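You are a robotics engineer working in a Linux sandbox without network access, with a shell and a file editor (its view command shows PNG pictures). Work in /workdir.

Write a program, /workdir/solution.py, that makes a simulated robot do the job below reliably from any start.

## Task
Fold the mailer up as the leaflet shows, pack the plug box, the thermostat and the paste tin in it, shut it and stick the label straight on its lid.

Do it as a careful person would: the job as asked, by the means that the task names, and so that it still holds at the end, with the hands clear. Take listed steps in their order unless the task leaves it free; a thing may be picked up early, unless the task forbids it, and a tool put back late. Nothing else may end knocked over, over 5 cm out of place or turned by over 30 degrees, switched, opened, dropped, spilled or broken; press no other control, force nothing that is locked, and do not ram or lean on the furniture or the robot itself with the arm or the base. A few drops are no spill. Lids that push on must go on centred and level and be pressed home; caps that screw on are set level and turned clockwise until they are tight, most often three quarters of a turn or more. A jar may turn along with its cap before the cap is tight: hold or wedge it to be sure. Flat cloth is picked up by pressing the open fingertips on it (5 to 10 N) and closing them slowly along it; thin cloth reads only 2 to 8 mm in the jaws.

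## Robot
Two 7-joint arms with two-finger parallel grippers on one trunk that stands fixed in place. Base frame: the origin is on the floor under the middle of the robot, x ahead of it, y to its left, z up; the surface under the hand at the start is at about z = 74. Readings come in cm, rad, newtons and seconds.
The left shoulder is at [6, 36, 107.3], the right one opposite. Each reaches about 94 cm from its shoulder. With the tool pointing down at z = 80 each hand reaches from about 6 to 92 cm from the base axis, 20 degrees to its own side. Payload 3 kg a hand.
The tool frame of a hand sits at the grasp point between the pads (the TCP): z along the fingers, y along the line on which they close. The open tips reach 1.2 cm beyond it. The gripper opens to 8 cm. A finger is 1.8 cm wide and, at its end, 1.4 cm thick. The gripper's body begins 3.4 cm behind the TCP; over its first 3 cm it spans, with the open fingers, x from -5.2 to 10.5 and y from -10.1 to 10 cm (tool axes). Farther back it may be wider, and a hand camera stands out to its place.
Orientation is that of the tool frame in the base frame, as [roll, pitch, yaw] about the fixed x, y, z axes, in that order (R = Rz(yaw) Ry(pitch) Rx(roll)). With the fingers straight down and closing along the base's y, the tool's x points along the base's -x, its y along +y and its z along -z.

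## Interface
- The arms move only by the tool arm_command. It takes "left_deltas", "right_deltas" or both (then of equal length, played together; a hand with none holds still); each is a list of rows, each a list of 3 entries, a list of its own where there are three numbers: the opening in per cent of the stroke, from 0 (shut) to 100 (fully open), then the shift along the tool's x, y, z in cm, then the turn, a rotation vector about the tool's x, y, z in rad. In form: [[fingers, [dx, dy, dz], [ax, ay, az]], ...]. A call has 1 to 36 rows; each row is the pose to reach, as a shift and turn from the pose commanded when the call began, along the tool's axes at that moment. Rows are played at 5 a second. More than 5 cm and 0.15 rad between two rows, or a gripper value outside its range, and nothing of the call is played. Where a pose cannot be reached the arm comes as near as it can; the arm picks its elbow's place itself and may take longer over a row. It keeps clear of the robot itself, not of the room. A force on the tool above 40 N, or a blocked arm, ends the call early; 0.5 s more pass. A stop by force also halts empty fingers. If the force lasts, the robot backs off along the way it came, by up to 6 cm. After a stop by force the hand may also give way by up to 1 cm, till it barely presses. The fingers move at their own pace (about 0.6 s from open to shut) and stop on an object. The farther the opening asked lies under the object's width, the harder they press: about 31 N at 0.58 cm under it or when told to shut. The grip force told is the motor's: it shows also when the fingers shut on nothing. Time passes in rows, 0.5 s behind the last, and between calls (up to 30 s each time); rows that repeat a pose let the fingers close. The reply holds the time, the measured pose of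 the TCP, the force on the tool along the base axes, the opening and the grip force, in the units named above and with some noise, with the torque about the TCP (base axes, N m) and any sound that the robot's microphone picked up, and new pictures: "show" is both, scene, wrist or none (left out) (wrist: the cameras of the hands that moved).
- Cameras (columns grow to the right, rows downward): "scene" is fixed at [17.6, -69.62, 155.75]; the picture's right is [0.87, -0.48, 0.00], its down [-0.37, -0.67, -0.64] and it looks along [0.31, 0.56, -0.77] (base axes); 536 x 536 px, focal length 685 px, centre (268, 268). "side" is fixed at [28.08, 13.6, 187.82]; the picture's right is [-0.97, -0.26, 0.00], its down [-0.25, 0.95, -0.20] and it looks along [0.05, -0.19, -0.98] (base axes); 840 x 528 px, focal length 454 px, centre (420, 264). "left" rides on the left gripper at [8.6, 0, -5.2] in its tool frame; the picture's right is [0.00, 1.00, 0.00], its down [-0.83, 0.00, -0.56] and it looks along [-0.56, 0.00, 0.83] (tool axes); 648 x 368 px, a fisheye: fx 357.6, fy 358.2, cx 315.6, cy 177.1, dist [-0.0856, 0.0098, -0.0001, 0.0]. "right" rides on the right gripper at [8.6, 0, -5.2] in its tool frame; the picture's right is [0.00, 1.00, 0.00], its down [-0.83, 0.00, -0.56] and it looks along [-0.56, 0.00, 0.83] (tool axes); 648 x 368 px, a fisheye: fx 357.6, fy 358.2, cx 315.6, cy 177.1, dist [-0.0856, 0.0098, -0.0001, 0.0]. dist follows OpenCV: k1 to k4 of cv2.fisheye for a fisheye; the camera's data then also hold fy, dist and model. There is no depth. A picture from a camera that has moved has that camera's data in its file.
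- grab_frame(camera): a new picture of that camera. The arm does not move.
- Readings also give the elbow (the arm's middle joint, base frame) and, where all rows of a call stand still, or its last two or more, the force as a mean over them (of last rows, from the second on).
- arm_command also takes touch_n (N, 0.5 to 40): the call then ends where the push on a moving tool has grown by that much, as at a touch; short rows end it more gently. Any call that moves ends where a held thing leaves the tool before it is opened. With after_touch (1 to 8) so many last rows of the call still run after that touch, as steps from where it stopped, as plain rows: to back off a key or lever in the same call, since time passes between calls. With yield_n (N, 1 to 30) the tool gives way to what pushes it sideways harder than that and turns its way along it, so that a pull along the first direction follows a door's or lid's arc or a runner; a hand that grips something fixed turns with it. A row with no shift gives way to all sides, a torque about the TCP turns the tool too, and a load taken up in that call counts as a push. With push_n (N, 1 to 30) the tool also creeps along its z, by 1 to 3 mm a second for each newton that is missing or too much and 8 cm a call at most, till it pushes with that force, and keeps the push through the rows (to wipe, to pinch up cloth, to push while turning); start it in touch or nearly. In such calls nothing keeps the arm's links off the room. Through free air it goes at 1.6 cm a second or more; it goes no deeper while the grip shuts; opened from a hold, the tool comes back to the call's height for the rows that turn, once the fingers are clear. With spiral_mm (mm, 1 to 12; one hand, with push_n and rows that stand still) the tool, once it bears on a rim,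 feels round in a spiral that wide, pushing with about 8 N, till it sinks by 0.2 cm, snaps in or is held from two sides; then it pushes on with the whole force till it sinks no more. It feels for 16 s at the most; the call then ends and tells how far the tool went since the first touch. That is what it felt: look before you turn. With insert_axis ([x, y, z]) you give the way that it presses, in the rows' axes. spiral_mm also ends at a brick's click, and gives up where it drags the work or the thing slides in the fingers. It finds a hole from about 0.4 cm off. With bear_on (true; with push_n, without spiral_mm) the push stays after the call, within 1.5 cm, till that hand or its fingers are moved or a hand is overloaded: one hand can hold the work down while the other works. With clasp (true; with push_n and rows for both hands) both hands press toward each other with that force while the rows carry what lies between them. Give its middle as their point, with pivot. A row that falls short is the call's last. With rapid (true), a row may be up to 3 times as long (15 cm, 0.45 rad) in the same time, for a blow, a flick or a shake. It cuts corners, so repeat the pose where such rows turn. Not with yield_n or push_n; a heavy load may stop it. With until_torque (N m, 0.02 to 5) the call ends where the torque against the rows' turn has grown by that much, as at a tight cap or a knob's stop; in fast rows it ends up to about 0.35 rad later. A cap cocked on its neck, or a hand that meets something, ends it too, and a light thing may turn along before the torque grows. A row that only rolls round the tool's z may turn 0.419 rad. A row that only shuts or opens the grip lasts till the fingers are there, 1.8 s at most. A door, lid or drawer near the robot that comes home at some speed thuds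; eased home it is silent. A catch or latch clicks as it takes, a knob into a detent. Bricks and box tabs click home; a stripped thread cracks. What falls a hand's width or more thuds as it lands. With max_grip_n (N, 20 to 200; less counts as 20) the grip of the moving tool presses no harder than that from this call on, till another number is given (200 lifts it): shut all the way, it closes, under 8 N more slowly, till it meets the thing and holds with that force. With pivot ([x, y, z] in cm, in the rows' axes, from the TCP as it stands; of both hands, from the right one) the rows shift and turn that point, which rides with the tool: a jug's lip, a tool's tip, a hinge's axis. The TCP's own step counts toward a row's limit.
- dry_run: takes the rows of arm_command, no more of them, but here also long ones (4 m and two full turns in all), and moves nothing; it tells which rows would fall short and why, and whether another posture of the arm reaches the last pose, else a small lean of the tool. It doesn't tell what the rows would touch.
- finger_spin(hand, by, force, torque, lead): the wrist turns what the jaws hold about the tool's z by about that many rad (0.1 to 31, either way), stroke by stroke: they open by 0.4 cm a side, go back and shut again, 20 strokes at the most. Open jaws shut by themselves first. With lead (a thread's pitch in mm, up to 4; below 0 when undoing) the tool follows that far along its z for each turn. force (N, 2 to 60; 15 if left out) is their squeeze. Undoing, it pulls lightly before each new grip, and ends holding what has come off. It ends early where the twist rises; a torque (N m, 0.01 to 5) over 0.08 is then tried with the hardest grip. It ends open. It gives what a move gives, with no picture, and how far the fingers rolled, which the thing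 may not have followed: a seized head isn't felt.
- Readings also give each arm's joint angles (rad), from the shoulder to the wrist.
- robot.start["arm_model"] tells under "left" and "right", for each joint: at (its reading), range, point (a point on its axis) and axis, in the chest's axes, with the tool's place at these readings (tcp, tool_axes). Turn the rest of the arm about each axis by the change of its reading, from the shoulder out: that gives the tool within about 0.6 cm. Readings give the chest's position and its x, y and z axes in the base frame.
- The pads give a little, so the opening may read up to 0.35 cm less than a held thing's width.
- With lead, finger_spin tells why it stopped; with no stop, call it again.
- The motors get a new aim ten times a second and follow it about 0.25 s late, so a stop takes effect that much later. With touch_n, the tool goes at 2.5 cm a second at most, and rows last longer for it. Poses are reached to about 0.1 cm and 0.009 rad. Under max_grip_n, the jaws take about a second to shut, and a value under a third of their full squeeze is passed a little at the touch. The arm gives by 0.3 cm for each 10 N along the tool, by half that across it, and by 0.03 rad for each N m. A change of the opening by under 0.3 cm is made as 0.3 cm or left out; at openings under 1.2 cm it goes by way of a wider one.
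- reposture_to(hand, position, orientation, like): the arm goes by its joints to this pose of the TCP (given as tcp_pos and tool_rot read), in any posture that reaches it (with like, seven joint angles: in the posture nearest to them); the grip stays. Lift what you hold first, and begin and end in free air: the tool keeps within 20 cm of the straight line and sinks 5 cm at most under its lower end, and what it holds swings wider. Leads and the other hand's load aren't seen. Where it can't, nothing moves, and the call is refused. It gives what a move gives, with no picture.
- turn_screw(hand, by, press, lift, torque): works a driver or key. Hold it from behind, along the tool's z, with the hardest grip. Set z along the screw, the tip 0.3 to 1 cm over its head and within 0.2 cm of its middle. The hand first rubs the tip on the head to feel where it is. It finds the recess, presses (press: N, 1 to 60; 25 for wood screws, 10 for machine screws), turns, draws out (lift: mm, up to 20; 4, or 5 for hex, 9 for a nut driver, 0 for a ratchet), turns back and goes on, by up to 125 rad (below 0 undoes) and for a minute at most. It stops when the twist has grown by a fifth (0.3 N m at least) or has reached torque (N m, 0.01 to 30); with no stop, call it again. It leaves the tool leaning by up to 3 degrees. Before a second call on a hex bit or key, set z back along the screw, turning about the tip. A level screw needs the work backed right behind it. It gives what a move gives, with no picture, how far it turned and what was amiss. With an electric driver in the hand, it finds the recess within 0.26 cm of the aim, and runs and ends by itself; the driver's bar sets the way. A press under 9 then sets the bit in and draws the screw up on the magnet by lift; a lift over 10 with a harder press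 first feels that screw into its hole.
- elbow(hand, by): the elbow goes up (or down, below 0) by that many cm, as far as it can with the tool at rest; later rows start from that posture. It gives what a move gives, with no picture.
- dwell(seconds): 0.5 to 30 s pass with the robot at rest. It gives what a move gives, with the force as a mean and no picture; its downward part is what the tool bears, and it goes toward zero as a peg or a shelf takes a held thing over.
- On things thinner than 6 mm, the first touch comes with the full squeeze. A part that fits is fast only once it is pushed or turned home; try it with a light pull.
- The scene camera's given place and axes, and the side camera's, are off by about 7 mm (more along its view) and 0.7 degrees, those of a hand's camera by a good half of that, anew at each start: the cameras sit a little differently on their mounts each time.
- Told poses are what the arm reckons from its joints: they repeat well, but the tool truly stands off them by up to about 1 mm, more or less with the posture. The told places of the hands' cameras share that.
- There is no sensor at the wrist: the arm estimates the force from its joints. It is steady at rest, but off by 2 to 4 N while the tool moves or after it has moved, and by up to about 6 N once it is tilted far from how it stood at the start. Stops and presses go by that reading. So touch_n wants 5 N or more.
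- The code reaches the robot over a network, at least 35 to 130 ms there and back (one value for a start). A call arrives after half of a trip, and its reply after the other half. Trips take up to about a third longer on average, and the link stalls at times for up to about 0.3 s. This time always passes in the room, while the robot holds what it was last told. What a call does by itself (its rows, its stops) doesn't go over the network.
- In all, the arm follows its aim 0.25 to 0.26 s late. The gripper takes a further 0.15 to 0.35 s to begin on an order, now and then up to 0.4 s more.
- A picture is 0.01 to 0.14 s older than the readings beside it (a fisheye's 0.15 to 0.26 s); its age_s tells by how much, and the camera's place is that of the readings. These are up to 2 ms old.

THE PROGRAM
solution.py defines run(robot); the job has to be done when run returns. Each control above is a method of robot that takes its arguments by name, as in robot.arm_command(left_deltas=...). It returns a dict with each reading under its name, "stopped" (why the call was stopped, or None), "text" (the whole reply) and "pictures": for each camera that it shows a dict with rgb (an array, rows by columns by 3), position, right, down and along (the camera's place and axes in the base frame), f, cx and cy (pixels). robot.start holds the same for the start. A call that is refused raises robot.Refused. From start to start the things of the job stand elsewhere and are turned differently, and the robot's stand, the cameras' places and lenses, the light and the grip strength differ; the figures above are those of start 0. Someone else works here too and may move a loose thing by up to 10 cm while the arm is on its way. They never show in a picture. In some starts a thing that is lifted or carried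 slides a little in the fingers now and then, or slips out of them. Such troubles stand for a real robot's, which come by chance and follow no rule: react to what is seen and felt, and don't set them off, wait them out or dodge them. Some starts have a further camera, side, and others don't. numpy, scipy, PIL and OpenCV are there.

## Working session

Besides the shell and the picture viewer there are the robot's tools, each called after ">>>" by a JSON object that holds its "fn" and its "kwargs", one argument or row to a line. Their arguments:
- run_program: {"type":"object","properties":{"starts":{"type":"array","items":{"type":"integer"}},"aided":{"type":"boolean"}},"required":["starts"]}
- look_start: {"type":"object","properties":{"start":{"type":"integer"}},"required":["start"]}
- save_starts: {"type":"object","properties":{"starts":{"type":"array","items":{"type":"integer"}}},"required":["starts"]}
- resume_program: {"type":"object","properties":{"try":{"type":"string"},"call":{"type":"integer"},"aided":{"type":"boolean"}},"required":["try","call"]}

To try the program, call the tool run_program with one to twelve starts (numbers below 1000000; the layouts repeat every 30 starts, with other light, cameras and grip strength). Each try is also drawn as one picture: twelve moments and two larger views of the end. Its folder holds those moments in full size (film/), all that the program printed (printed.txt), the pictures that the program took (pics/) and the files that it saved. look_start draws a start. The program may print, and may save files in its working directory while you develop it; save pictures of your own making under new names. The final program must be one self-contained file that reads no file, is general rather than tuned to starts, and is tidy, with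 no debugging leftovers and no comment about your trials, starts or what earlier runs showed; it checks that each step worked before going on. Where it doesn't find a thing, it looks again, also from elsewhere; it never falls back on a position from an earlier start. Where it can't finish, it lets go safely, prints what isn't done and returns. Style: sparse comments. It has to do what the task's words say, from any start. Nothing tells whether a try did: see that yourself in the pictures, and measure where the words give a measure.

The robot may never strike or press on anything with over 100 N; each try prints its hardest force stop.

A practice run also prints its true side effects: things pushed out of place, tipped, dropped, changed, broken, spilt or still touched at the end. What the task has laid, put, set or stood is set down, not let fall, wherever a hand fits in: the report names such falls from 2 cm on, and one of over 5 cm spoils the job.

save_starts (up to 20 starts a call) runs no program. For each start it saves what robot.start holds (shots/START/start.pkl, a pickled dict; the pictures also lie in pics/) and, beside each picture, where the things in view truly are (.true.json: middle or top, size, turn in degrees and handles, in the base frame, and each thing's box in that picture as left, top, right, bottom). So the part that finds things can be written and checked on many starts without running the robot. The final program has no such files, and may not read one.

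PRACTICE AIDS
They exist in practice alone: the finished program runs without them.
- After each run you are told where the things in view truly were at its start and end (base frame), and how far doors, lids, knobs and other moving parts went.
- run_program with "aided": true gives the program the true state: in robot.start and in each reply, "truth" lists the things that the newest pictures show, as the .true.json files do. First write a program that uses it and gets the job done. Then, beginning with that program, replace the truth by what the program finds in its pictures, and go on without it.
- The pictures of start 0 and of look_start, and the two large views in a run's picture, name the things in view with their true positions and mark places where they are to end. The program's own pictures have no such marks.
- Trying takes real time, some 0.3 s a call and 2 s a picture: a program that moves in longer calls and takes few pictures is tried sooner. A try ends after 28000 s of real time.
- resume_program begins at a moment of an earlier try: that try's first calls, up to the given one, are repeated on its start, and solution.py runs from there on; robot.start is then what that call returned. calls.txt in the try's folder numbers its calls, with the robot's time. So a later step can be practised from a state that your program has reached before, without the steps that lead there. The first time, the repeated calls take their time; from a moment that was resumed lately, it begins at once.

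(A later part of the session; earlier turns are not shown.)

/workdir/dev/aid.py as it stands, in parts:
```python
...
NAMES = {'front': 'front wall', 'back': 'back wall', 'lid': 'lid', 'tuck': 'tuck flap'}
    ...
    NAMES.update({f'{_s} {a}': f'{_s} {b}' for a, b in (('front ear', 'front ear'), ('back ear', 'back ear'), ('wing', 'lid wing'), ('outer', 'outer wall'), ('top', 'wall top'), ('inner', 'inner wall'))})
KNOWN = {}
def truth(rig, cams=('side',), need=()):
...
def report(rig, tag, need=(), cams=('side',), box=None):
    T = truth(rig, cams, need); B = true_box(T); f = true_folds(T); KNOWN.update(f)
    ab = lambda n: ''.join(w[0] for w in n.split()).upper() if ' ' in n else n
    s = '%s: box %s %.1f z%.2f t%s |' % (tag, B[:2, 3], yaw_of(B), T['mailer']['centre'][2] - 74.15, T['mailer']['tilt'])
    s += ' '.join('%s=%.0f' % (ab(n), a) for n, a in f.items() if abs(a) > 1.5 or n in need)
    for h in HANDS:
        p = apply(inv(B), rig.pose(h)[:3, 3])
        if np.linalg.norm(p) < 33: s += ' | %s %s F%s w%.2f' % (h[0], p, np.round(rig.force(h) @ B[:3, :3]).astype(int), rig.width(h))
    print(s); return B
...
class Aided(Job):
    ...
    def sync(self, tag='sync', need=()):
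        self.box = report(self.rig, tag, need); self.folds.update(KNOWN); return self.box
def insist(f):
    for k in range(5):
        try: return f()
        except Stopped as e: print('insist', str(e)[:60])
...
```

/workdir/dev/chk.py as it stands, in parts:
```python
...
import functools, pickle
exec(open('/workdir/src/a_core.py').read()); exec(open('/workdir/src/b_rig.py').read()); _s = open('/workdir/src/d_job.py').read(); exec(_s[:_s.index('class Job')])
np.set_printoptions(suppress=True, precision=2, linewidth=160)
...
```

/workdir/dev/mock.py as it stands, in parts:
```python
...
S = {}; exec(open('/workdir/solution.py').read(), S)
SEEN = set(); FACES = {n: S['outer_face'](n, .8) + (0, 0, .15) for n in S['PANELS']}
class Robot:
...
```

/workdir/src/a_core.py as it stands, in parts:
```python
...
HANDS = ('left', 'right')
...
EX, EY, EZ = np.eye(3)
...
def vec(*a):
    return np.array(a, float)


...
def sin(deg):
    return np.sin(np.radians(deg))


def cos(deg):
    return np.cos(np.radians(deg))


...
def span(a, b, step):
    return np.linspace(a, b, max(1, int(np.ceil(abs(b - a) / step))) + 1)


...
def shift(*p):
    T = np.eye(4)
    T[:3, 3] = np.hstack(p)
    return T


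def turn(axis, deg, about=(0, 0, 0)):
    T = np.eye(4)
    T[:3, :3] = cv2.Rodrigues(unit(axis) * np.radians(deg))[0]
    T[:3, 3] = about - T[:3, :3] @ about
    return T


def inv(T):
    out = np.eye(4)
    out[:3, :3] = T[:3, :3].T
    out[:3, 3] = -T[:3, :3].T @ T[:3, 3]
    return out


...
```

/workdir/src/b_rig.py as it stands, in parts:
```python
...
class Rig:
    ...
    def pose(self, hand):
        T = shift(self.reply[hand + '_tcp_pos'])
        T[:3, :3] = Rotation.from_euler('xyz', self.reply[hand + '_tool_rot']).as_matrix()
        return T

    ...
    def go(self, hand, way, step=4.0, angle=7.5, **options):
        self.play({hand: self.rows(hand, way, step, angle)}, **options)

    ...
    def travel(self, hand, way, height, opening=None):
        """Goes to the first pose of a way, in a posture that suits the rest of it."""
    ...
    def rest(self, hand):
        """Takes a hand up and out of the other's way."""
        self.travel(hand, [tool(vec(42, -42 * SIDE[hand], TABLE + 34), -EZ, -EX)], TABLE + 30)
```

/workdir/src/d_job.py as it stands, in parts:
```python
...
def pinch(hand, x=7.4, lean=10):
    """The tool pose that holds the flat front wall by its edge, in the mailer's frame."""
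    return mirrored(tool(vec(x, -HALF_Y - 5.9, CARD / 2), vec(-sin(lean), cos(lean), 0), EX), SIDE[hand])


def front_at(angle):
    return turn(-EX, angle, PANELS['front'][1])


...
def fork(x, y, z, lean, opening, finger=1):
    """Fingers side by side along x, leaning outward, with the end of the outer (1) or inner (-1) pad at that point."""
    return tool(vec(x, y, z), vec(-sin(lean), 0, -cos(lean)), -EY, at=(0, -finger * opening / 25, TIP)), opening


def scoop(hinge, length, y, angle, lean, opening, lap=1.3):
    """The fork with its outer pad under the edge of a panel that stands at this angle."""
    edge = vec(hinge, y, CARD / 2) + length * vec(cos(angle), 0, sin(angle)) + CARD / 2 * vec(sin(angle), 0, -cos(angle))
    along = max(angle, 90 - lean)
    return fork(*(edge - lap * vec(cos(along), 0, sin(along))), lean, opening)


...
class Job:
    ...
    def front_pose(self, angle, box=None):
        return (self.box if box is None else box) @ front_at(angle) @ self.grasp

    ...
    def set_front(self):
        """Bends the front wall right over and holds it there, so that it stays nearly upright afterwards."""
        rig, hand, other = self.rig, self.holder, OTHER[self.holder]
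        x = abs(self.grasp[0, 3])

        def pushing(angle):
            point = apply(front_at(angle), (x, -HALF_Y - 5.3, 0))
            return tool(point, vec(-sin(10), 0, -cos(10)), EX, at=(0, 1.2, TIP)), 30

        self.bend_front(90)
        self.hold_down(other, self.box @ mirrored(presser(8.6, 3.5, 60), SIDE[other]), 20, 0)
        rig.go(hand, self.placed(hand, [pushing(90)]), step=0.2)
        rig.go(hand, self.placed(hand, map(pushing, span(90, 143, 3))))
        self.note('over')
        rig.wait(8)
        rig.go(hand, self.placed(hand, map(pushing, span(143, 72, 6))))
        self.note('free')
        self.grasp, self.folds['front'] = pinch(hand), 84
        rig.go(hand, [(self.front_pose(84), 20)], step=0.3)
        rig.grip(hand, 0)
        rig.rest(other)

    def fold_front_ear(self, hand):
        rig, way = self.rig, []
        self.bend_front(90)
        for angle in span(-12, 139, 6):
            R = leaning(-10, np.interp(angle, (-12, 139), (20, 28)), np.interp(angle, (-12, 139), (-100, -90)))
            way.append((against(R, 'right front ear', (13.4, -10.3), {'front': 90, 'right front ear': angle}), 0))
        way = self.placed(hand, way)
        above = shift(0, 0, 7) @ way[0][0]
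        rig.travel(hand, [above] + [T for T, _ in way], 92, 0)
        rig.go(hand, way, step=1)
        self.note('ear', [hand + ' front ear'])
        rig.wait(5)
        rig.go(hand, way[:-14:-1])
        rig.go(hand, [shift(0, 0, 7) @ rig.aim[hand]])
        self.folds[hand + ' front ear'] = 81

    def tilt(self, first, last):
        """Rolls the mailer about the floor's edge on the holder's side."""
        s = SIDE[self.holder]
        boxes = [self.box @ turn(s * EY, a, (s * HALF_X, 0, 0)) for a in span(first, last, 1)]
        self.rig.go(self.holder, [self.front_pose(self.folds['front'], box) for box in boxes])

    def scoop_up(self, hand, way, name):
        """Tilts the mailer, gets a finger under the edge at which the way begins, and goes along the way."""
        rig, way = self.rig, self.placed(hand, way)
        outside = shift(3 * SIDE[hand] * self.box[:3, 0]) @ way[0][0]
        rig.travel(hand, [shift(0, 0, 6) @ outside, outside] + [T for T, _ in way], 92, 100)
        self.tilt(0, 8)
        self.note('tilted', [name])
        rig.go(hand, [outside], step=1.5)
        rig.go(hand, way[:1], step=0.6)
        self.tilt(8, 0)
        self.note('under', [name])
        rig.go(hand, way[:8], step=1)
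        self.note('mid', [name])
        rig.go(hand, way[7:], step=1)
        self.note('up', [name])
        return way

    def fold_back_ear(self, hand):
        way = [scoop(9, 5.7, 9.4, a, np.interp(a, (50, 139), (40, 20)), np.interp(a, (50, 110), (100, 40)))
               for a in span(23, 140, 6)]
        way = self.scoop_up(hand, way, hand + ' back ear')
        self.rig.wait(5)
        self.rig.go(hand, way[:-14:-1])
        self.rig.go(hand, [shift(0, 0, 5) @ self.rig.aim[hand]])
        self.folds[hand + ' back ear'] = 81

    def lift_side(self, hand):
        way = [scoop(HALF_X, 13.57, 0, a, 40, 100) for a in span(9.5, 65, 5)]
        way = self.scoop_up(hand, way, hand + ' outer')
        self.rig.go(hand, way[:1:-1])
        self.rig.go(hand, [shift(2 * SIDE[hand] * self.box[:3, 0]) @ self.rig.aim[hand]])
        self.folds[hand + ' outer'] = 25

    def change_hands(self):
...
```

```bash
cd /workdir; for f in dev/e[5-7].py; do echo "== $f"; cat $f | cut -c1-200 | head -24; done; for r in 008 009; do echo "== $r"; head -c 1500 runs/${r}_*/printed.txt; done
```

```text
== dev/e5.py
def run(robot):
    b = Bot(robot)
    M = true_frame(truth(robot, ['side']))
    Rl = b.pose('left')[1]
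    Rh = frame(M.v(0, -.45, -1), M.v(0, 1, 0))
    b.move(right=[(M.p(3, -18, 8), frame([0, 0, -1], M.v(0, -1, 0)), 0)])
    b.move(left=[(M.p(-5, 8, 5), Rl), (M.p(-12, 8, 12), frame([0, 0, -1], M.v(-1, 0, 0)), 100), (M.p(0, 5, 6), Rh), (M.p(0, 5, 2.4), Rh)]); b.move(step=.15, left=[(M.p(0, 5, 1.85), Rh)])
    b.move(left=[(M.p(0, 5, 1.85), Rh)] * 12, opt=dict(push_n=18, bear_on=True, insert_axis=(Rh.T @ [0, 0, -1]).tolist()))
    print('hold', loc(M, b, 'left'), b.last['stopped'])
    X = 2.7
    def rep(tag):
        st = b.last['stopped']
        T = truth(robot, ['right']); 
        if 'mailer front wall' not in T or 'mailer' not in T: T = truth(robot, ['right', 'side', 'scene'])
        print(tag, loc(M, b, 'right'), loc(M, b, 'left'), 'FW', T.get('mailer front wall', {}).get('now'), T['mailer']['centre'], T['mailer']['tilt'])
        if st: print(st); raise SystemExit
        return T.get('mailer front wall', {}).get('now')
    for kind, tilt, F, da in (('y', 0, 9, 2), ('pad', 2.2, 9, 2), ('y', 0, 9, 4), ('x', 0, 9, 4)):
        M = true_frame(truth(robot, ['side']))
        print('---', kind, tilt, F)
        t = np.radians(tilt); z = M.v(0, np.sin(t), -np.cos(t))
        Rr = frame(z, M.v(1, 0, 0)); sg = np.sign(Rr[:, 1] @ M.v(0, 1, 0))
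        if kind == 'x': Rr = frame(z, M.v(0, -1, 0)); g = 0; lead = np.array([-.9, 0, 1.22]); trail = np.array([.9, 0, 1.22])
        elif kind == 'pad': g = 100; lead = np.array([0, -4 * sg, 1.22]); trail = np.array([0, -5.4 * sg, 1.22])
== dev/e6.py
def run(robot):
    b = Bot(robot)
    M = true_frame(truth(robot, ['side']))
    Rl = b.pose('left')[1]
    Rh = frame(M.v(-.1, 0, -1), M.v(1, 0, 0))
    Rr = frame([0, 0, -1], M.v(0, -1, 0))
    b.move(left=[(M.p(-5, 8, 8), Rl), (M.p(-25, 0, 15), Rr, 0)])
    X0 = 0
    b.move(right=[(M.p(4, -15, 8), Rr), (M.p(X0, 0, 6), Rh, 100), (M.p(X0, 0, 2.2), Rh)]); b.move(step=.15, right=[(M.p(X0, 0, 1.65), Rh)])
    b.move(right=[(M.p(X0, 0, 1.65), Rh)] * 10, opt=dict(push_n=16, bear_on=True, insert_axis=(Rh.T @ [0, 0, -1]).tolist()))
    print('hold', loc(M, b, 'right'), b.last['stopped'])
    def rep(tag):
        st = b.last['stopped']
        T = truth(robot, ['right', 'side'])
        a = [T.get('mailer left ' + n, {}).get('now') for n in ('outer wall', 'wall top', 'inner wall')]
        print(tag, loc(M, b, 'left'), loc(M, b, 'right'), b.last['right_torque'], a, T['mailer']['tilt'])
        if st: print(st); raise SystemExit
        return a
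    sg = np.sign(Rr[:, 1] @ M.v(1, 0, 0)); lead = np.array([0, 1.4 * sg, 1.22])
    at = lambda x, h, R=Rr: (M.p(-x, 0, h) - R @ lead, R, 0)
    b.move(left=[at(24, 5)]); b.move(left=[at(24, 1)]); b.move(step=.2, left=[at(23.3, 0.25)]); b.settle('left', *at(23.3, .1)[:2])
    off = b.cmd['left'][0] - b.pose('left')[0]; off[:2] = 0
    at0 = at; at = lambda x, h: (at0(x, h)[0] + off, Rr, 0)
    b.move(step=.1, left=[at(22.9, 0.1)]); rep('near')
== dev/e7.py
def run(robot):
    b = Bot(robot)
    M = true_frame(truth(robot, ['side']))
    def rep(tag):
        st = b.last['stopped']
        T = truth(robot, ['right', 'side'])
        a = [T.get('mailer left ' + n, {}).get('now') for n in ('outer wall', 'wall top', 'inner wall')]
        print(tag, loc(M, b, 'left'), loc(M, b, 'right'), a, T['mailer']['tilt'])
        if st: print(st); raise SystemExit
        return a
    def Rt(t): t = np.radians(t); return frame(M.v(np.sin(t), 0, -np.cos(t)), M.v(1, 0, 0))
    lead = np.array([.9, 0, 1.22])
    at = lambda x, h, t=10: (M.p(-x, 0, h) - Rt(t) @ lead, Rt(t), 0)
    b.move(left=[at(26, 12, 0)]); b.move(left=[at(23.6, 1.5)]); b.move(step=.2, left=[at(23.4, .6)]); b.settle('left', *at(23.4, .45)[:2])
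    b.move(step=.2, left=[at(22.5, .45)]); rep('push')
    b.move(step=.3, left=[at(22., 1.5, 20), at(21, 2.5, 35)]); rep('up')
    def curl(f, t):
        f = np.radians(f); return at(9.33 + 6.5 * np.cos(f) + .69 * np.cos(2 * f) + 5.2 * np.cos(3 * f) + .15 * np.sin(3 * f), 6.5 * np.sin(f) + .69 * np.sin(2 * f) + 5.2 * np.sin(3 * f), t)
    b.move(step=.5, left=[curl(f, 35 + (f - 9) * 1.5) for f in range(10, 24, 2)]); rep('curl 22')
    b.move(step=.7, left=[curl(f, 55) for f in range(24, 34, 2)]); rep('curl 32')
    b.move(step=1, left=[curl(f, 55) for f in range(32, 12, -2)]); rep('free')
    Rs = Rt(70)
    pt = lambda a, r=5.3: at(9.33 + r * np.cos(np.radians(a)) + .15 * np.sin(np.radians(a)), .15 + r * np.sin(np.radians(a)), 72)
    b.move(step=1, left=[curl(f, 55) for f in range(14, 34, 2)]); a = rep('curl 32')
== 008
hold left pos [61.97, 1.61, 75.74] F [-6.8, 1.7, 14.7] w 0.0 
--- x 0 0.6 [54.60003039 -4.25372507 74.        ]
-0.2 r [  4.53 -13.8    1.29] F [-0.7 -2.   0.9] l [-4.98  8.06  1.73] F [-0.9 -4.4 14. ]
0.3 r [  4.56 -13.39   1.23] F [-0.8 -5.3  1.1] l [-4.98  8.11  1.73] F [-0.5 -3.2 12.9]
0.6 r [  4.58 -13.14   1.23] F [ 2.2 -8.1  2.8] l [-5.03  8.22  1.76] F [ 0.   0.1 10.9]
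3 r [  4.55 -13.13   1.43] F [ 2.  -6.8  1.3] l [-5.03  8.22  1.76] F [-0.4 -0.6 11.6]
   FW -0.1 [54.9, -4.3, 74.2]
12 r [  4.51 -12.88   2.53] F [ 0.3 -1.4 -0.1] l [-5.01  8.25  1.76] F [-0.9 -0.1 11.6]
   FW 0.6 [55.0, -4.4, 74.2]
[55.0, -4.4, 74.2] y-82.0 t0 | BW=0 FW=0 LBE=0 LIW=0 LLW=0 LOW=0 LWT=0 LID=0 RBE=0 RFE=0
--- x 4 0.6 [54.99777466 -4.39331262 74.        ]
-0.2 r [  4.47 -13.86   1.29] F [-0.9 -2.1  0.7] l [-5.01  7.96  1.76] F [-1.5 -1.  12.1]
0.3 r [  4.46 -13.42   1.29] F [-0.8 -5.4  0.3] l [-5.01  8.01  1.76] F [-0.3  0.1 11.8]
0.6 r [  4.49 -13.21   1.28] F [-1.  -6.1  0.6] l [-5.01  8.06  1.75] F [-0.4  1.6 11.1]
3 r [  4.52 -12.98   1.65] F [-1.4 -2.2  0.5] l [-5.01  8.07  1.75] F [-0.3  1.5 11.2]
   FW 0.5 [55.3, -4.6, 74.2]
12 r [  4.43 -12.92   2.52] F [-1.1 -1.1 -0.8] l [-5.01  8.06  1.75] F [-0.4  1.4 11. ]
   FW 0.5 [55.3, -4.6, 74.2]
[55.3, -4.6, 74.2] y-80.0 t0 | BW=0 FW=0 LBE=0 LIW=0 LLW=0 LOW=0 LWT=0 LID=0 RBE=0 RFE=0
--- pad 4 0.4 [55.29220278 -4.63214389 74.        ]
-0.2 r [ 4.53 -8.97  1.67] F [-2.6 -2.5  0.6] l [-5.    7.88  1.75] F [-1.   0.2 11.6]
0.2 r [ 4.5  -8.73== 009
hold l [-4.95  2.99  1.75] F [-3.4 -7.8 17.7]
10 r [  6.59 -13.7    2.32] F [ 1.1 -4.5 -1.5] l [-4.89  3.12  1.75] F [-1.2 -4.2 15.7] FW 8.5 [54.8, -4.3, 74.1] 0
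20 r [  6.51 -13.3    3.39] F [-0.4 -2.6 -0.2] l [-4.89  3.14  1.75] F [-0.9 -4.1 15.5] FW -0.0 [54.8, -4.3, 74.1] 0
30 r [  6.48 -12.85   4.38] F [-0.8 -2.4 -0.2] l [-4.89  3.14  1.75] F [-0.7 -3.9 15.2] FW -0.0 [54.8, -4.3, 74.1] 0
44 r [  6.45 -11.94   5.49] F [-1.  -2.3 -0.8] l [-4.89  3.14  1.75] F [-0.6 -4.1 15.7] FW 0.0 [54.8, -4.3, 74.1] 0
free r [  6.52 -15.94   5.54] F [-0.6 -0.6  1.1] l [-4.89  3.14  1.75] F [-0.9 -3.2 15. ] FW 0.0 [54.8, -4.3, 74.1] 0
free 10 r [  6.52 -15.94   5.54] F [-0.6 -0.6  1.1] l [-4.89  3.14  1.75] F [-0.9 -3.2 15. ] FW 0.0 [54.8, -4.3, 74.1] 0
under r [  3.82 -15.23   1.32] F [ -1.8 -32.4  17.5] l [-4.89  3.14  1.76] F [ 0.5 -2.3 13.6] FW 0.0 [54.8, -4.3, 74.1] 0
push 60 r [  3.79 -15.23   1.28] F [-2.6 -4.5  1.8] l [-4.82  3.27  1.77] F [ 1.  -0.9  2.9] FW 0.0 [54.9, -4.4, 74.1] 0
   free r [  3.79 -15.2    1.62] F [-2.  -5.1  1.2] l [-4.85  3.18  1.77] F [ 1.6 -2.2 -1.3] FW 0.0 [54.8, -4.4, 74.1] 0
push 75 r [  3.69 -15.2    1.67] F [-4.1 -5.2  0.7] l [-4.83  3.2   1.79] F [ 1.3 -2.5 -1.2] FW 0.0 [54.8, -4.4, 74.1] 0
   free r [  3.72 -15.19   1.77] F [-1.6 -8.1  1.6] l [-4.83  3.19  1.78] F [ 1.3 -0.9 -1.9] FW 0.0 [54.8, -4.4, 74.1] 0
push 90 r [  3.69 -15.19   1.75] F [-2.7 -7.  -0.8] l [-4.83  3.2   1.78] F [ 1.1 -1.3 -2.2] FW 0.0 [54.8, -4.4, 74.1] 0
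   free r [  3.63 -15.
```

```bash
cd /workdir; ls runs/005*/pics | grep png | tr '\n' ' '; python - <<'E'
import cv2,glob
fs=sorted(glob.glob('/workdir/runs/005_start0/pics/*right.png'))
print(fs)
import numpy as np
ims=[cv2.resize(cv2.imread(f)[90:290,170:470],None,fx=2,fy=2,interpolation=cv2.INTER_CUBIC) for f in fs[1:]]
ims=ims[1:2]+ims[4:7]
cv2.imwrite('pics/a.png',np.vstack([np.hstack(ims[:2]),np.hstack(ims[2:4])]))
E
```

```text
000_left.png 000_right.png 000_scene.png 000_side.png 005_right.png 010_right.png 013_right.png 018_right.png 021_right.png 026_right.png 031_right.png 032_scene.png ['/workdir/runs/005_start0/pics/000_right.png', '/workdir/runs/005_start0/pics/005_right.png', '/workdir/runs/005_start0/pics/010_right.png', '/workdir/runs/005_start0/pics/013_right.png', '/workdir/runs/005_start0/pics/018_right.png', '/workdir/runs/005_start0/pics/021_right.png', '/workdir/runs/005_start0/pics/026_right.png', '/workdir/runs/005_start0/pics/031_right.png']
```

View /workdir/pics/a.png

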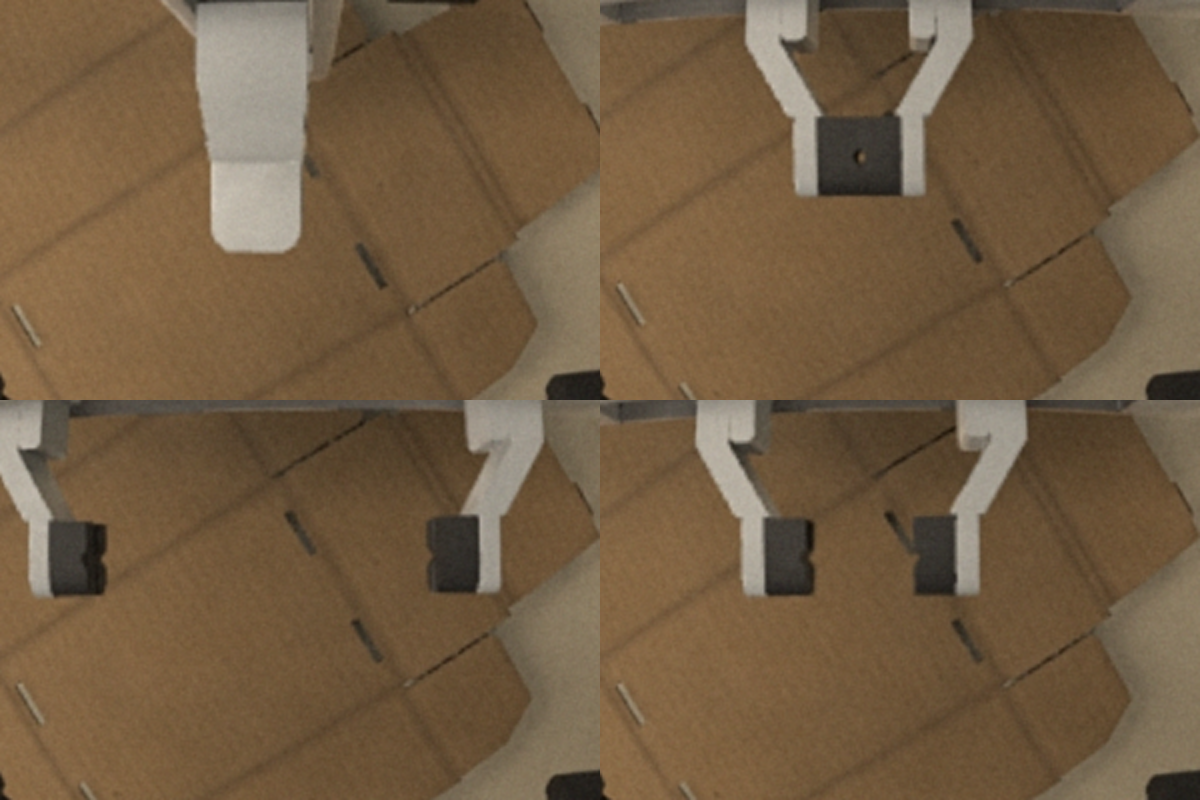

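```bash
cd /workdir; sed -n 24,45p dev/e5.py | cut -c1-250; for r in 010 011 012 013; do echo "== $r"; cat runs/${r}_*/printed.txt | sed -E 's/ l \[[^]]*\] F \[[^]]*\]//' | cut -c1-100 | head -36; done
```

```text
        elif kind == 'pad': g = 100; lead = np.array([0, -4 * sg, 1.22]); trail = np.array([0, -5.4 * sg, 1.22])
        else: g = 0; lead = np.array([0, 1.4 * sg, 1.22]); trail = np.array([0, -1.4 * sg, 1.22])
        dz = max(0, (Rr @ (lead - trail))[2]) + .02
        at = lambda y, h: (M.p(X, y, dz + h) - Rr @ lead, Rr, g)
        b.move(right=[at(-13.3, 5)]); b.move(right=[at(-13.3, 1)]); b.move(step=.2, right=[at(-13.3, 0)])
        b.move(step=.1, right=[at(-12.65, 0)])
        opt = dict(push_n=F, insert_axis=(Rr.T @ M.v(0, 1, 0)).tolist())
        b.move(right=[at(-12.65, 0)] * 6, opt=opt); rep('push')
        r = 6.5
        for a0, a1 in (((0, 10), (10, 20), (20, 30), (30, 44)) if da == 2 else ((0, 44),)):
            b.sync('right'); p = b.cmd['right'][0]; b.cmd['right'] = (p, Rr)
            A = np.radians(np.arange(a0, a1 + 1, da)); D = [M.v(0, -r * np.cos(a), r * np.sin(a)) for a in A]
            b.move(right=[(p + d - D[0], Rr) for d in D[1:]], opt=opt)
            a = rep(a1)
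            if a < a1 - 8 or a < 2: break
        b.sync('right'); p, R = b.cmd['right']
        b.move(step=1, right=[(p + M.v(0, -3, 0), R), (p + M.v(0, -3, 4), R)]); a = rep('free')
        if a > 3: robot.dwell(seconds=10); a = rep('free 10'); return
== 010
hold
["right joints allow a turn about the tool's z of: [4.014, -3.491]"]
push r [  6.57 -13.83   1.36] F [ 0.6 -5.8  0.4] FW 0.0 [54.8, -4.3, 74.1] 0
10 r [  6.57 -13.67   2.34] F [ 1.3 -4.8 -2.1] FW 8.4 [54.8, -4.3, 74.1] 0
20 r [  6.52 -12.49   3.56] F [-0.4 -2.6 -0.4] FW -0.0 [54.9, -4.4, 74.1] 0
== 011
hold
--- pad 2.5 8
push r [ 6.   -8.12  1.47] F [-0.5 -4.7  1.8] FW 0.0 [55.2, -4.3, 74.1] 0
6 r [ 6.03 -7.66  2.12] F [ 0.9 -4.7  1. ] FW 2.0 [55.6, -4.1, 74.3] 1
12 r [ 6.07 -7.05  2.8 ] F [ 0.3 -2.5  0.3] FW 1.0 [55.7, -4.1, 74.1] 0
free r [  6.05 -10.13   6.8 ] F [-0.9 -1.7 -0.1] FW 1.0 [55.7, -4.1, 74.1] 0
--- pad 2.5 13
push r [ 5.95 -7.94  1.44] F [ 0.6 -4.   0.1] FW 0.8 [56.4, -3.9, 74.2] 0
6 r [ 5.99 -7.46  2.02] F [ 0.5 -4.4 -0.5] FW 2.4 [56.7, -3.7, 74.3] 1
12 r [ 6.02 -6.94  2.74] F [ 0.3 -5.1  0. ] FW 5.5 [57.1, -3.6, 74.4] 2
20 r [ 5.95 -6.06  3.65] F [-1.9 -1.6 -0.4] FW 0.1 [57.5, -3.4, 74.1] 0
free r [ 5.93 -9.14  7.63] F [-0.8 -2.5  0.9] FW 0.1 [57.5, -3.4, 74.1] 0
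--- y 0 13
push r [  5.97 -12.95   1.22] F [ 0.7 -3.7  1.8] FW 0.0 [58.2, -2.8, 74.1] 0
6 r [  6.03 -12.41   1.78] F [ 0.6 -4.5  0.4] FW 3.3 [58.6, -2.5, 74.2] 1
12 r [  5.99 -11.91   2.41] F [ 1.  -6.9  0.2] FW 6.7 [58.9, -2.3, 74.3] 1
20 r [  6.06 -11.3    3.29] F [ 1.6 -7.2  0. ] FW 11.4 [59.2, -2.1, 74.4] 2
free r [  6.02 -14.15   7.33] F [-0.9 -1.7  0.5] FW 0.5 [59.2, -2.2, 74.1] 0
== 012
hold None
--- x 2 11
push r [  2.76 -13.29   1.25] F [ -0.9 -10.3   4.2] FW -0.0 [54.9, -4.4, 74.1] 0
6 r [  2.79 -13.19   1.7 ] F [  0.5 -10.3   0.8] FW 3.4 [55.0, -4.4, 74.1] 0
12 r [  2.71 -11.91   2.57] F [-0.5 -2.6  2.3] FW 1.0 [55.0, -4.4, 74.1] 0
free r [  2.72 -14.99   6.61] F [-0.9 -1.8 -1.3] FW 1.0 [55.0, -4.4, 74.1] 0
--- x 2 15
push r [  2.72 -13.46   1.25] F [ -0.2 -14.2   5.2] FW 0.6 [55.1, -4.4, 74.1] 0
6 r [  2.7  -13.32   1.68] F [  0.3 -12.8   0. ] FW 3.1 [55.2, -4.4, 74.1] 0
12 r [  2.69 -11.86   2.58] F [-1.3 -2.7  1. ] FW 1.0 [55.2, -4.4, 74.1] 0
free r [  2.66 -14.91   6.62] F [-0.5 -1.9  0.7] FW 1.0 [55.2, -4.4, 74.1] 0
--- x -3 15
push r [  2.71 -12.47   1.35] F [ 0.2 -5.8  0.7] FW 0.4 [56.2, -4.1, 74.1] 0
["right hand out of reach, approached as far as the arm can: row 5 (row 5: the arm would meet the ro
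6 r [  2.64 -11.33   1.93] F [-0.7 -2.4  0.4] FW 1.3 [56.8, -4.0, 74.1] 0
free r [  2.65 -14.35   5.96] F [-1.9  0.2  1. ] FW 1.3 [56.8, -4.0, 74.1] 0
--- x 5 15
push r [  2.7  -11.76   1.29] F [-1.5 -2.6  0.7] FW 1.0 [58.5, -3.3, 74.1] 0
6 r [  2.71 -10.27   1.92] F [-1.3 -1.6  1.2] FW 1.1 [59.2, -2.8, 74.1] 0
free r [  2.75 -13.29   5.93] F [-2.1  0.2  0.5] FW 1.1 [59.2, -2.8, 74.1] 0
== 013
hold None
--- y 0 9
push r [  2.68 -13.84   1.23] F [-0.4 -8.8  2.2] FW -0.0 [54.9, -4.4, 74.1] 0
10 r [  2.75 -13.73   2.29] F [-0.3 -7.6  0.4] FW 4.6 [54.9, -4.4, 74.3] 2
20 r [  2.78 -13.5    3.39] F [-0.4 -6.9 -0.3] FW 7.0 [55.0, -4.4, 74.6] 4
free r [  2.73 -16.36   7.41] F [-1.6 -2.6 -0.6] FW -0.0 [55.0, -4.4, 74.2] 0
--- pad 2.2 9
push r [ 2.65 -8.66  1.5 ] F [-0.4 -8.7  3.5] FW -0.0 [55.0, -4.4, 74.1] 0
10 r [ 2.56 -8.11  2.72] F [-1.8 -2.3  1.1] FW 0.9 [55.0, -4.4, 74.1] 0
free r [  2.6  -11.16   6.65] F [-0.8 -1.  -0.6] FW 0.9 [55.0, -4.4, 74.1] 0
--- y 0 9
push r [  2.75 -13.95   1.21] F [ 0.9 -8.4  3.4] FW 0.7 [55.0, -4.4, 74.1] 0
44 r [  2.8  -13.08   5.58] F [  1.4 -12.5   0.1] FW 12.4 [55.2, -4.4, 75.2] 10
free r [  2.81 -15.66   9.7 ] F [-1.7 -3.   0.7] FW 0.0 [55.0, -4.4, 74.1] 0
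--- x 0 9
push r [  2.61 -13.5    1.3 ] F [ 0.3 -9.1  3.5] FW -0.0 [55.0, -4.4, 74.1] 0
44 r [  2.65 -10.87   5.9 ] F [-0.5 -0.3  0.6] FW 0.6 [55.1, -4.4, 74.1] 0
free r [  2.7  -13.88   9.98] F [-1.2 -0.8  0.6] FW 0.6 [55.1, -4.4, 74.1] 0
```

```bash
cd /workdir
python - <<'E'
s=open('src/d_job.py').read()
a=s.index('    def tilt(self'); b=s.index('    def scoop_up')
s=s[:a]+s[b:]
s=s.replace('''    def scoop_up(self, hand, way, name):
        """Tilts the mailer, gets a finger under the edge at which the way begins, and goes along the way."""''','''    def scoop_up(self, hand, way, height, name):
        """Lifts the mailer's front, gets a finger under the edge at which the way begins, and goes along the way."""''')
s=s.replace("        self.tilt(0, 8)\n","        down = rig.aim[self.holder]\n        rig.go(self.holder, [shift(0, 0, height) @ self.front_pose(84)], step=1)\n")
s=s.replace("        self.tilt(8, 0)\n","        rig.go(self.holder, [down], step=0.6)\n")
s=s.replace("self.scoop_up(hand, way, hand + ' back ear')","self.scoop_up(hand, way, 7, hand + ' back ear')").replace("self.scoop_up(hand, way, hand + ' outer')","self.scoop_up(hand, way, 4.5, hand + ' outer')")
s=s.replace('''def scoop(hinge, length, y, angle, lean, opening, lap=1.3):''','''def scoop(hinge, length, y, angle, lean, opening, swing=0, lap=1.3):''')
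s=s.replace('''    return fork(*(edge - lap * vec(cos(along), 0, sin(along))), lean, opening)
''','''    tip = edge - lap * vec(cos(along), 0, sin(along))
    return turn(EZ, swing, tip) @ fork(*tip, lean, opening)[0], opening
''')
s=s.replace("np.interp(a, (50, 110), (100, 40)))\n","np.interp(a, (50, 110), (100, 40)),\n                     np.interp(a, (30, 80), (12, 0)))")
s=s.replace("np.interp(a, (30, 80), (12, 0)))               for","np.interp(a, (30, 80), (12, 0))) for")
s=s.replace("span(90, 143, 3)","span(90, 147, 3)").replace("span(143, 72, 6)","span(147, 72, 6)").replace("span(-12, 139, 6)","span(-12, 143, 6)")
open('src/d_job.py','w').write(s)
a=open('dev/aid.py').read()
a=a.replace("self.folds.update(KNOWN); return self.box","""self.folds.update(KNOWN)
        h = getattr(self, 'holder', None)
        if h and not hasattr(self.rig.robot, 'arms'): self.grasp = inv(self.box @ front_at(self.folds['front'])) @ self.rig.pose(h)
        return self.box""")
a=a.replace("    for h in HANDS:\n        p = apply","    s += ''.join(' z%s=%.1f' % (ab(n), T['mailer ' + NAMES[n]]['centre'][2] - 74.15) for n in need if 'mailer ' + NAMES[n] in T and tag == 'tilted')\n    for h in HANDS:\n        p = apply")
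open('dev/aid.py','w').write(a)
E
cat > dev/h2.py <<'E'

def run(robot):
    J = Aided(robot); rig = J.rig; J.regain('right')
    if hasattr(robot, 'arms'):
        J.grasp = pinch('right'); rig.travel('right', [J.front_pose(90)], 92, 0); rig.rest('left')
    J.fold_back_ear('left'); J.sync('LBE', ['left back ear'])
    J.lift_side('left'); J.sync('LS', ['left outer'])
    J.change_hands(); J.sync('changed', ['front'])
    J.fold_front_ear('right'); J.sync('RFE', ['right front ear'])
    J.fold_back_ear('right'); J.sync('RBE', ['right back ear'])
    J.lift_side('right'); J.sync('RS', ['right outer'])
E
FOLDS='{"front":90,"left front ear":80}' ./mk h2 15 -90 52 7
```

```text
  mock: call 31 ['run', 'fold_front_ear'] r:right front ear 0.5 arms 1.8
  mock: call 32 ['run', 'fold_front_ear'] arms 1.8
mock ok 51 calls 112 s
```

>>> {"fn": "resume_program", "kwargs": {
  "try": "050_start15",
  "call": 101,
  "aided": true
}}

```text
start 15: the program crashed; ended at 228 s after 2 calls; force stops 1, the hardest at 40 N; side effects: order box front is still touched; picture: runs/051_start15/film.png
truly, at the start (base frame, cm): mailer middle [54.0, -5.3, 74.1], turned -83.0 degrees; plug box middle [47.8, 32.7, 74.9], turned -22.0 degrees; mailer inside top [54.4, -5.3, 74.3], turned -83.0 degrees; thermostat middle [82.0, 23.6, 76.2], turned 160.0 degrees; paste tin middle [58.5, 25.8, 75.2], turned 167.0 degrees; label middle [64.7, -35.7, 81.5], turned -121.0 degrees; label feeder middle [66.9, -37.0, 77.7], turned -121.0 degrees; mailer left inner wall middle [51.6, 14.3, 74.1], turned to 0.0 degrees (shut 90.0, open 0.0); mailer right inner wall middle [56.4, -24.9, 74.1], turned to 0.0 degrees (shut 90.0, open 0.0); mailer right wall top middle [56.0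, -21.4, 74.1], turned to 0.0 degrees (shut 90.0, open 0.0); mailer right outer wall middle [55.5, -17.8, 74.1], turned to 0.0 degrees (shut 90.0, open 0.0); mailer right back ear middle [64.6, -15.9, 74.1], turned to 0.0 degrees (shut 90.0, open 0.0); mailer left wall top middle [52.1, 10.8, 74.1], turned to 0.0 degrees (shut 90.0, open 0.0); mailer left outer wall middle [52.5, 7.2, 74.1], turned to 0.0 degrees (shut 90.0, open 0.0); mailer right front ear middle [46.2, -18.1, 74.1], turned to -0.0 degrees (shut 90.0, open 0.0); mailer right lid wing middle [73.9, -13.6, 74.1], turned to 0.0 degrees (shut 90.0, open 0.0)
truly, at the end (base frame, cm): mailer middle [52.3, 6.4, 74.2], turned -91.0 degrees; plug box middle [46.0, 54.0, 74.9], turned 0.0 degrees; mailer inside top [52.7, 6.4, 74.3], turned -91.0 degrees; thermostat middle [66.0, 54.0, 76.2], turned 160.0 degrees; paste tin middle [57.0, 54.0, 75.2], turned 167.0 degrees; label middle [64.7, -35.7, 81.5], turned -121.0 degrees; mailer right front ear middle [45.9, -5.3, 77.3], turned to -1.3 degrees (shut 90.0, open 0.0); mailer front wall middle [46.1, 6.4, 77.4], turned to 89.0 degrees (shut 90.0, open 0.0); mailer left front ear middle [48.9, 16.0, 77.3], turned to 78.2 degrees (shut 90.0, open 0.0); mailer right outer wall middle [52.2, -6.2, 74.2], turned to 0.5 degrees (shut 90.0, open 0.0); mailer left outer wall middle [52.4, 19.0, 74.2], turned to 0.0 degrees (shut 90.0, open 0.0); mailer right wall top middle [52.2, -9.8, 74.2], turned to -0.0 degrees (shut 90.0, open 0.0); mailer left wall top middle [52.5, 22.6, 74.2], turned to -0.0 degrees (shut 90.0, open 0.0); mailer left inner wall middle [52.5, 26.1, 74.2], turned to -0.0 degrees (shut 90.0, open 0.0); mailer right inner wall middle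 [52.1, -13.3, 74.2], turned to -0.0 degrees (shut 90.0, open 0.0); mailer right back ear middle [61.5, -5.5, 74.2], turned to 0.3 degrees (shut 90.0, open 0.0)
truly, parts that move: mailer left inner wall turns from 90 (shut) to 0 (open) degrees: 0 at the start, 0 to 0 on the way, -0 at the end; mailer right inner wall turns from 90 (shut) to 0 (open) degrees: 0 at the start, 0 to 0 on the way, -0 at the end; mailer right wall top turns from 90 (shut) to 0 (open) degrees: 0 at the start, 0 to 0 on the way, -0 at the end; mailer right outer wall turns from 90 (shut) to 0 (open) degrees: 0 at the start, 0 to 0.5 on the way, 0.5 at the end; mailer right back ear turns from 90 (shut) to 0 (open) degrees: 0 at the start, 0 to 0.3 on the way, 0.3 at the end; mailer left wall top turns from 90 (shut) to 0 (open) degrees: 0 at the start, 0 to 0 on the way, -0 at the end; mailer left outer wall turns from 90 (shut) to 0 (open) degrees: 0 at the start, 0 to 0.3 on the way, 0 at the end; mailer right front ear turns from 90 (shut) to 0 (open) degrees: -0 at the start, -1.8 to -0 on the way, -1.3 at the end
resume: box [52.1  7. ] -90.0 z0.05 t0 |front=90 LFE=78 | l [-13.01  -2.71  12.44] F[ 1  0 -2] w0.00 | r [ 6.91 -6.15  6.17] F[-1 -1  6] w0.28
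Traceback (most recent call last):
  File "solution.py", line 744, in run
    J.grasp = pinch('right'); rig.travel('right', [J.front_pose(90)], 92, 0); rig.rest('left')
                              ~~~~~~~~~~^^^^^^^^^^^^^^^^^^^^^^^^^^^^^^^^^^^^
  File "solution.py", line 433, in travel
    self.go(hand, lead[:1] + [(T, self.opening[hand] if opening is None else opening) for T in lead[1:]], step=4.8)
    ~~~~~~~^^^^^^^^^^^^^^^^^^^^^^^^^^^^^^^^^^^^^^^^^^^^^^^^^^^^^^^^^^^^^^^^^^^^^^^^^^^^^^^^^^^^^^^^^^^^^^^^^^^^^^^^
  File "solution.py", line 367, in go
    self.play({hand: self.rows(hand, way, step, angle)}, **options)
    ~~~~~~~~~^^^^^^^^^^^^^^^^^^^^^^^^^^^^^^^^^^^^^^^^^^^^^^^^^^^^^^
  File "solution.py", line 354, in play
    raise Stopped(self.reply['stopped'] or short)
<run_path>.Stopped: stopped in row 12 (right hand): the force on the tool passed its limit at 40 N (the readings are from after the stop); the commanded pose is now the measured one
```

```bash
cd /workdir; sed -i "s/hasattr(self.rig.robot, 'arms')/MOCK/; s/hasattr(robot, 'arms')/MOCK/" dev/aid.py dev/h1.py dev/h2.py; sed -i "s/^KNOWN = {}/KNOWN = {}; MOCK = False/" dev/aid.py; sed -i "s/^SEEN = set();/S['MOCK'] = True; SEEN = set();/" dev/mock.py; FOLDS='{"front":90,"left front ear":80}' ./mk h2 15 -90 52 7
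```

```text
  mock: call 31 ['run', 'fold_front_ear'] r:right front ear 0.5 arms 1.8
  mock: call 32 ['run', 'fold_front_ear'] arms 1.8
mock ok 51 calls 112 s
```

>>> {"fn": "resume_program", "kwargs": {
  "try": "050_start15",
  "call": 101,
  "aided": true
}}

```text
start 15: the program ran to its end; ended at 367 s after 76 calls; force stops 0; side effects: order box front is still touched; picture: runs/052_start15/film.png
truly, at the start (base frame, cm): mailer middle [54.0, -5.3, 74.1], turned -83.0 degrees; plug box middle [47.8, 32.7, 74.9], turned -22.0 degrees; mailer inside top [54.4, -5.3, 74.3], turned -83.0 degrees; thermostat middle [82.0, 23.6, 76.2], turned 160.0 degrees; paste tin middle [58.5, 25.8, 75.2], turned 167.0 degrees; label middle [64.7, -35.7, 81.5], turned -121.0 degrees; label feeder middle [66.9, -37.0, 77.7], turned -121.0 degrees; mailer left inner wall middle [51.6, 14.3, 74.1], turned to 0.0 degrees (shut 90.0, open 0.0); mailer right inner wall middle [56.4, -24.9, 74.1], turned to 0.0 degrees (shut 90.0, open 0.0); mailer right wall top middle [56.0, -21.4, 74.1], turned to 0.0 degrees (shut 90.0, open 0.0); mailer right outer wall middle [55.5, -17.8, 74.1], turned to 0.0 degrees (shut 90.0, open 0.0); mailer right back ear middle [64.6, -15.9, 74.1], turned to 0.0 degrees (shut 90.0, open 0.0); mailer left wall top middle [52.1, 10.8, 74.1], turned to 0.0 degrees (shut 90.0, open 0.0); mailer left outer wall middle [52.5, 7.2, 74.1], turned to 0.0 degrees (shut 90.0, open 0.0); mailer right front ear middle [46.2, -18.1, 74.1], turned to -0.0 degrees (shut 90.0, open 0.0); mailer right lid wing middle [73.9, -13.6, 74.1], turned to 0.0 degrees (shut 90.0, open 0.0)
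truly, at the end (base frame, cm): mailer middle [52.3, 6.9, 74.2], turned -91.0 degrees; plug box middle [46.0, 54.0, 74.9], turned 0.0 degrees; mailer inside top [52.7, 6.9, 74.3], turned -91.0 degrees; thermostat middle [66.0, 54.0, 76.2], turned 160.0 degrees; paste tin middle [57.0, 54.0, 75.2], turned 167.0 degrees; label middle [64.7, -35.7, 81.5], turned -121.0 degrees; mailer right inner wall middle [52.1, -11.8, 78.8], turned to 1.3 degrees (shut 90.0, open 0.0); mailer left front ear middle [48.9, 16.5, 77.4], turned to 78.9 degrees (shut 90.0, open 0.0); mailer right wall top middle [52.1, -8.6, 77.1], turned to 1.3 degrees (shut 90.0, open 0.0); mailer front wall middle [46.1, 7.0, 77.5], turned to 89.4 degrees (shut 90.0, open 0.0); mailer left outer wall middle [52.4, 19.4, 75.1], turned to 16.8 degrees (shut 90.0, open 0.0); mailer right outer wall middle [52.2, -5.4, 75.6], turned to 25.1 degrees (shut 90.0, open 0.0); mailer left wall top middle [52.5, 22.8, 76.2], turned to 1.1 degrees (shut 90.0, open 0.0); mailer right front ear middle [48.7, -2.4, 77.4], turned to 82.8 degrees (shut 90.0, open 0.0); mailer left inner wall middle [52.5, 26.1, 77.3], turned to 1.2 degrees (shut 90.0, open 0.0); mailer right back ear middle [61.4, -2.6, 76.9], turned to 81.8 degrees (shut 90.0, open 0.0)
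truly, parts that move: mailer left inner wall turns from 90 (shut) to 0 (open) degrees: 0 at the start, 0 to 10.5 on the way, 1.2 at the end; mailer right inner wall turns from 90 (shut) to 0 (open) degrees: 0 at the start, 0 to 9.1 on the way, 1.3 at the end; mailer right wall top turns from 90 (shut) to 0 (open) degrees: 0 at the start, 0 to 10.2 on the way, 1.3 at the end; mailer right outer wall turns from 90 (shut) to 0 (open) degrees: 0 at the start, 0 to 57.3 on the way, 25.1 at the end; mailer right back ear turns from 90 (shut) to 0 (open) degrees: 0 at the start, 0 to 141 on the way, 81.8 at the end; mailer left wall top turns from 90 (shut) to 0 (open) degrees: 0 at the start, 0 to 11.6 on the way, 1.1 at the end; mailer left outer wall turns from 90 (shut) to 0 (open) degrees: 0 at the start, 0 to 57.3 on the way, 16.8 at the end; mailer right front ear turns from 90 (shut) to 0 (open) degrees: -0 at the start, -1.3 to 142 on the way, 82.8 at the end
 z0.05 t0 |front=88 LFE=82 LBE=80 LO=30 LT=12 LI=10 | l [-16.42  -0.14  11.64] F[ 0  0 -3] w8.00 | r [ 6.92 -6.31  6.15] F[ 1 -2  7] w0.28
up: box [52.3  7. ] -90.0 z0.05 t0 |front=89 LFE=87 LBE=80 LO=57 LT=8 LI=8 | l [-12.39  -0.16  14.75] F[ 1 -1 -3] w8.00 | r [ 6.93 -6.26  6.15] F[0 0 6] w0.28
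LS: box [52.3  7. ] -90.0 z0.05 t0 |front=89 LFE=81 LBE=80 LO=24 | l [-21.13  -0.18   6.94] F[ 3 -1 -3] w8.00 | r [ 6.92 -6.27  6.15] F[0 0 7] w0.28
changed: box [52.3  6.9] -90.6 z-0.05 t0 |front=82 LFE=78 LBE=80 LO=23 | l [-7.43 -7.01  6.03] F[ 1 -1 -1] w0.28
ear: box [52.3  7. ] -90.6 z0.05 t0 |front=89 LFE=78 LO=16 RFE=142 | l [-7.43 -6.16  6.18] F[ 0 -1 -2] w0.28 | r [ 7.08 -2.42  5.23] F[-2  0  0] w0.00
RFE: box [52.3  6.9] -90.6 z0.05 t0 |front=89 LFE=79 LBE=80 LO=16 RFE=83 | l [-7.52 -6.15  6.17] F[ 1 -1 -2] w0.28 | r [12.49 -2.59 12.17] F[-2  0  0] w0.00
tilted: box [52.1  7. ] -90.6 z5.85 t12 |front=73 LFE=78 LO=18 RFE=83 RBE=0 zRBE=3.9 | l [-7.43 -6.5  13.25] F[ 0 -1 -1] w0.28 | r [14.36  9.1  10.56] F[-3  0  1] w8.00
under: box [52.3  6.9] -90.6 z0.05 t0 |front=89 LFE=78 LO=16 RFE=83 RBE=22 | l [-7.42 -6.19  6.17] F[ 1 -1  1] w0.28 | r [11.35  8.9   4.51] F[-1 -1  0] w8.00
mid: box [52.3  6.9] -90.6 z0.05 t1 |front=89 LFE=78 LO=16 RFE=83 RBE=62 | l [-7.45 -6.16  6.18] F[1 0 0] w0.28 | r [9.04 9.29 6.87] F[-1 -2 -2] w6.92
up: box [52.3  6.9] -90.6 z0.05 t0 |front=89 LFE=79 LO=16 RBE=141 | l [-7.45 -6.17  6.18] F[2 0 0] w0.28 | r [4.68 9.4  4.61] F[-1 -2  2] w3.22
RBE: box [52.3  6.9] -90.6 z0.05 t0 |front=90 LFE=79 LO=17 RFE=83 RBE=82 | l [-7.44 -6.18  6.17] F[1 0 0] w0.28 | r [ 8.83  9.28 11.84] F[-1 -1  0] w6.42
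tilted: box [52.   6.9] -91.2 z3.65 t8 |front=77 LFE=78 LO=18 RFE=83 RBE=82 RO=0 zRO=3.8 | l [-7.42 -6.52 10.64] F[ 1 -1 -2] w0.28 | r [22.65  0.49 10.53] F[-2 -2  1] w8.00
under: box [52.3  6.9] -90.6 z0.05 t0 |front=90 LFE=78 LO=16 RFE=83 RBE=82 RO=6 RT=2 RI=2 | l [-7.47 -6.2   6.15] F[-1  0  0] w0.28 | r [19.61 -0.02  4.51] F[-2 -1 -1] w8.00
mid: box [52.3  6.9] -90.6 z0.05 t0 |front=89 LFE=79 LO=18 RFE=83 RBE=82 RO=31 RT=10 RI=9 | l [-7.5  -6.22  6.17] F[-2 -1 -1] w0.28 | r [16.44 -0.07 11.39] F[-1  1  0] w8.00
up: box [52.3  6.9] -90.6 z0.05 t0 |front=89 LFE=79 LO=17 RFE=87 RBE=82 RO=57 RT=8 RI=7 | l [-7.49 -6.2   6.17] F[ 0  0 -2] w0.28 | r [12.41 -0.05 14.55] F[-1 -2  1] w8.00
RS: box [52.3  6.9] -90.6 z0.05 t0 |front=89 LFE=79 LO=17 RFE=83 RBE=82 RO=25 | l [-7.45 -6.2   6.16] F[ 0  0 -2] w0.28 | r [21.09 -0.04  6.66] F[-3  0  0] w8.00
```

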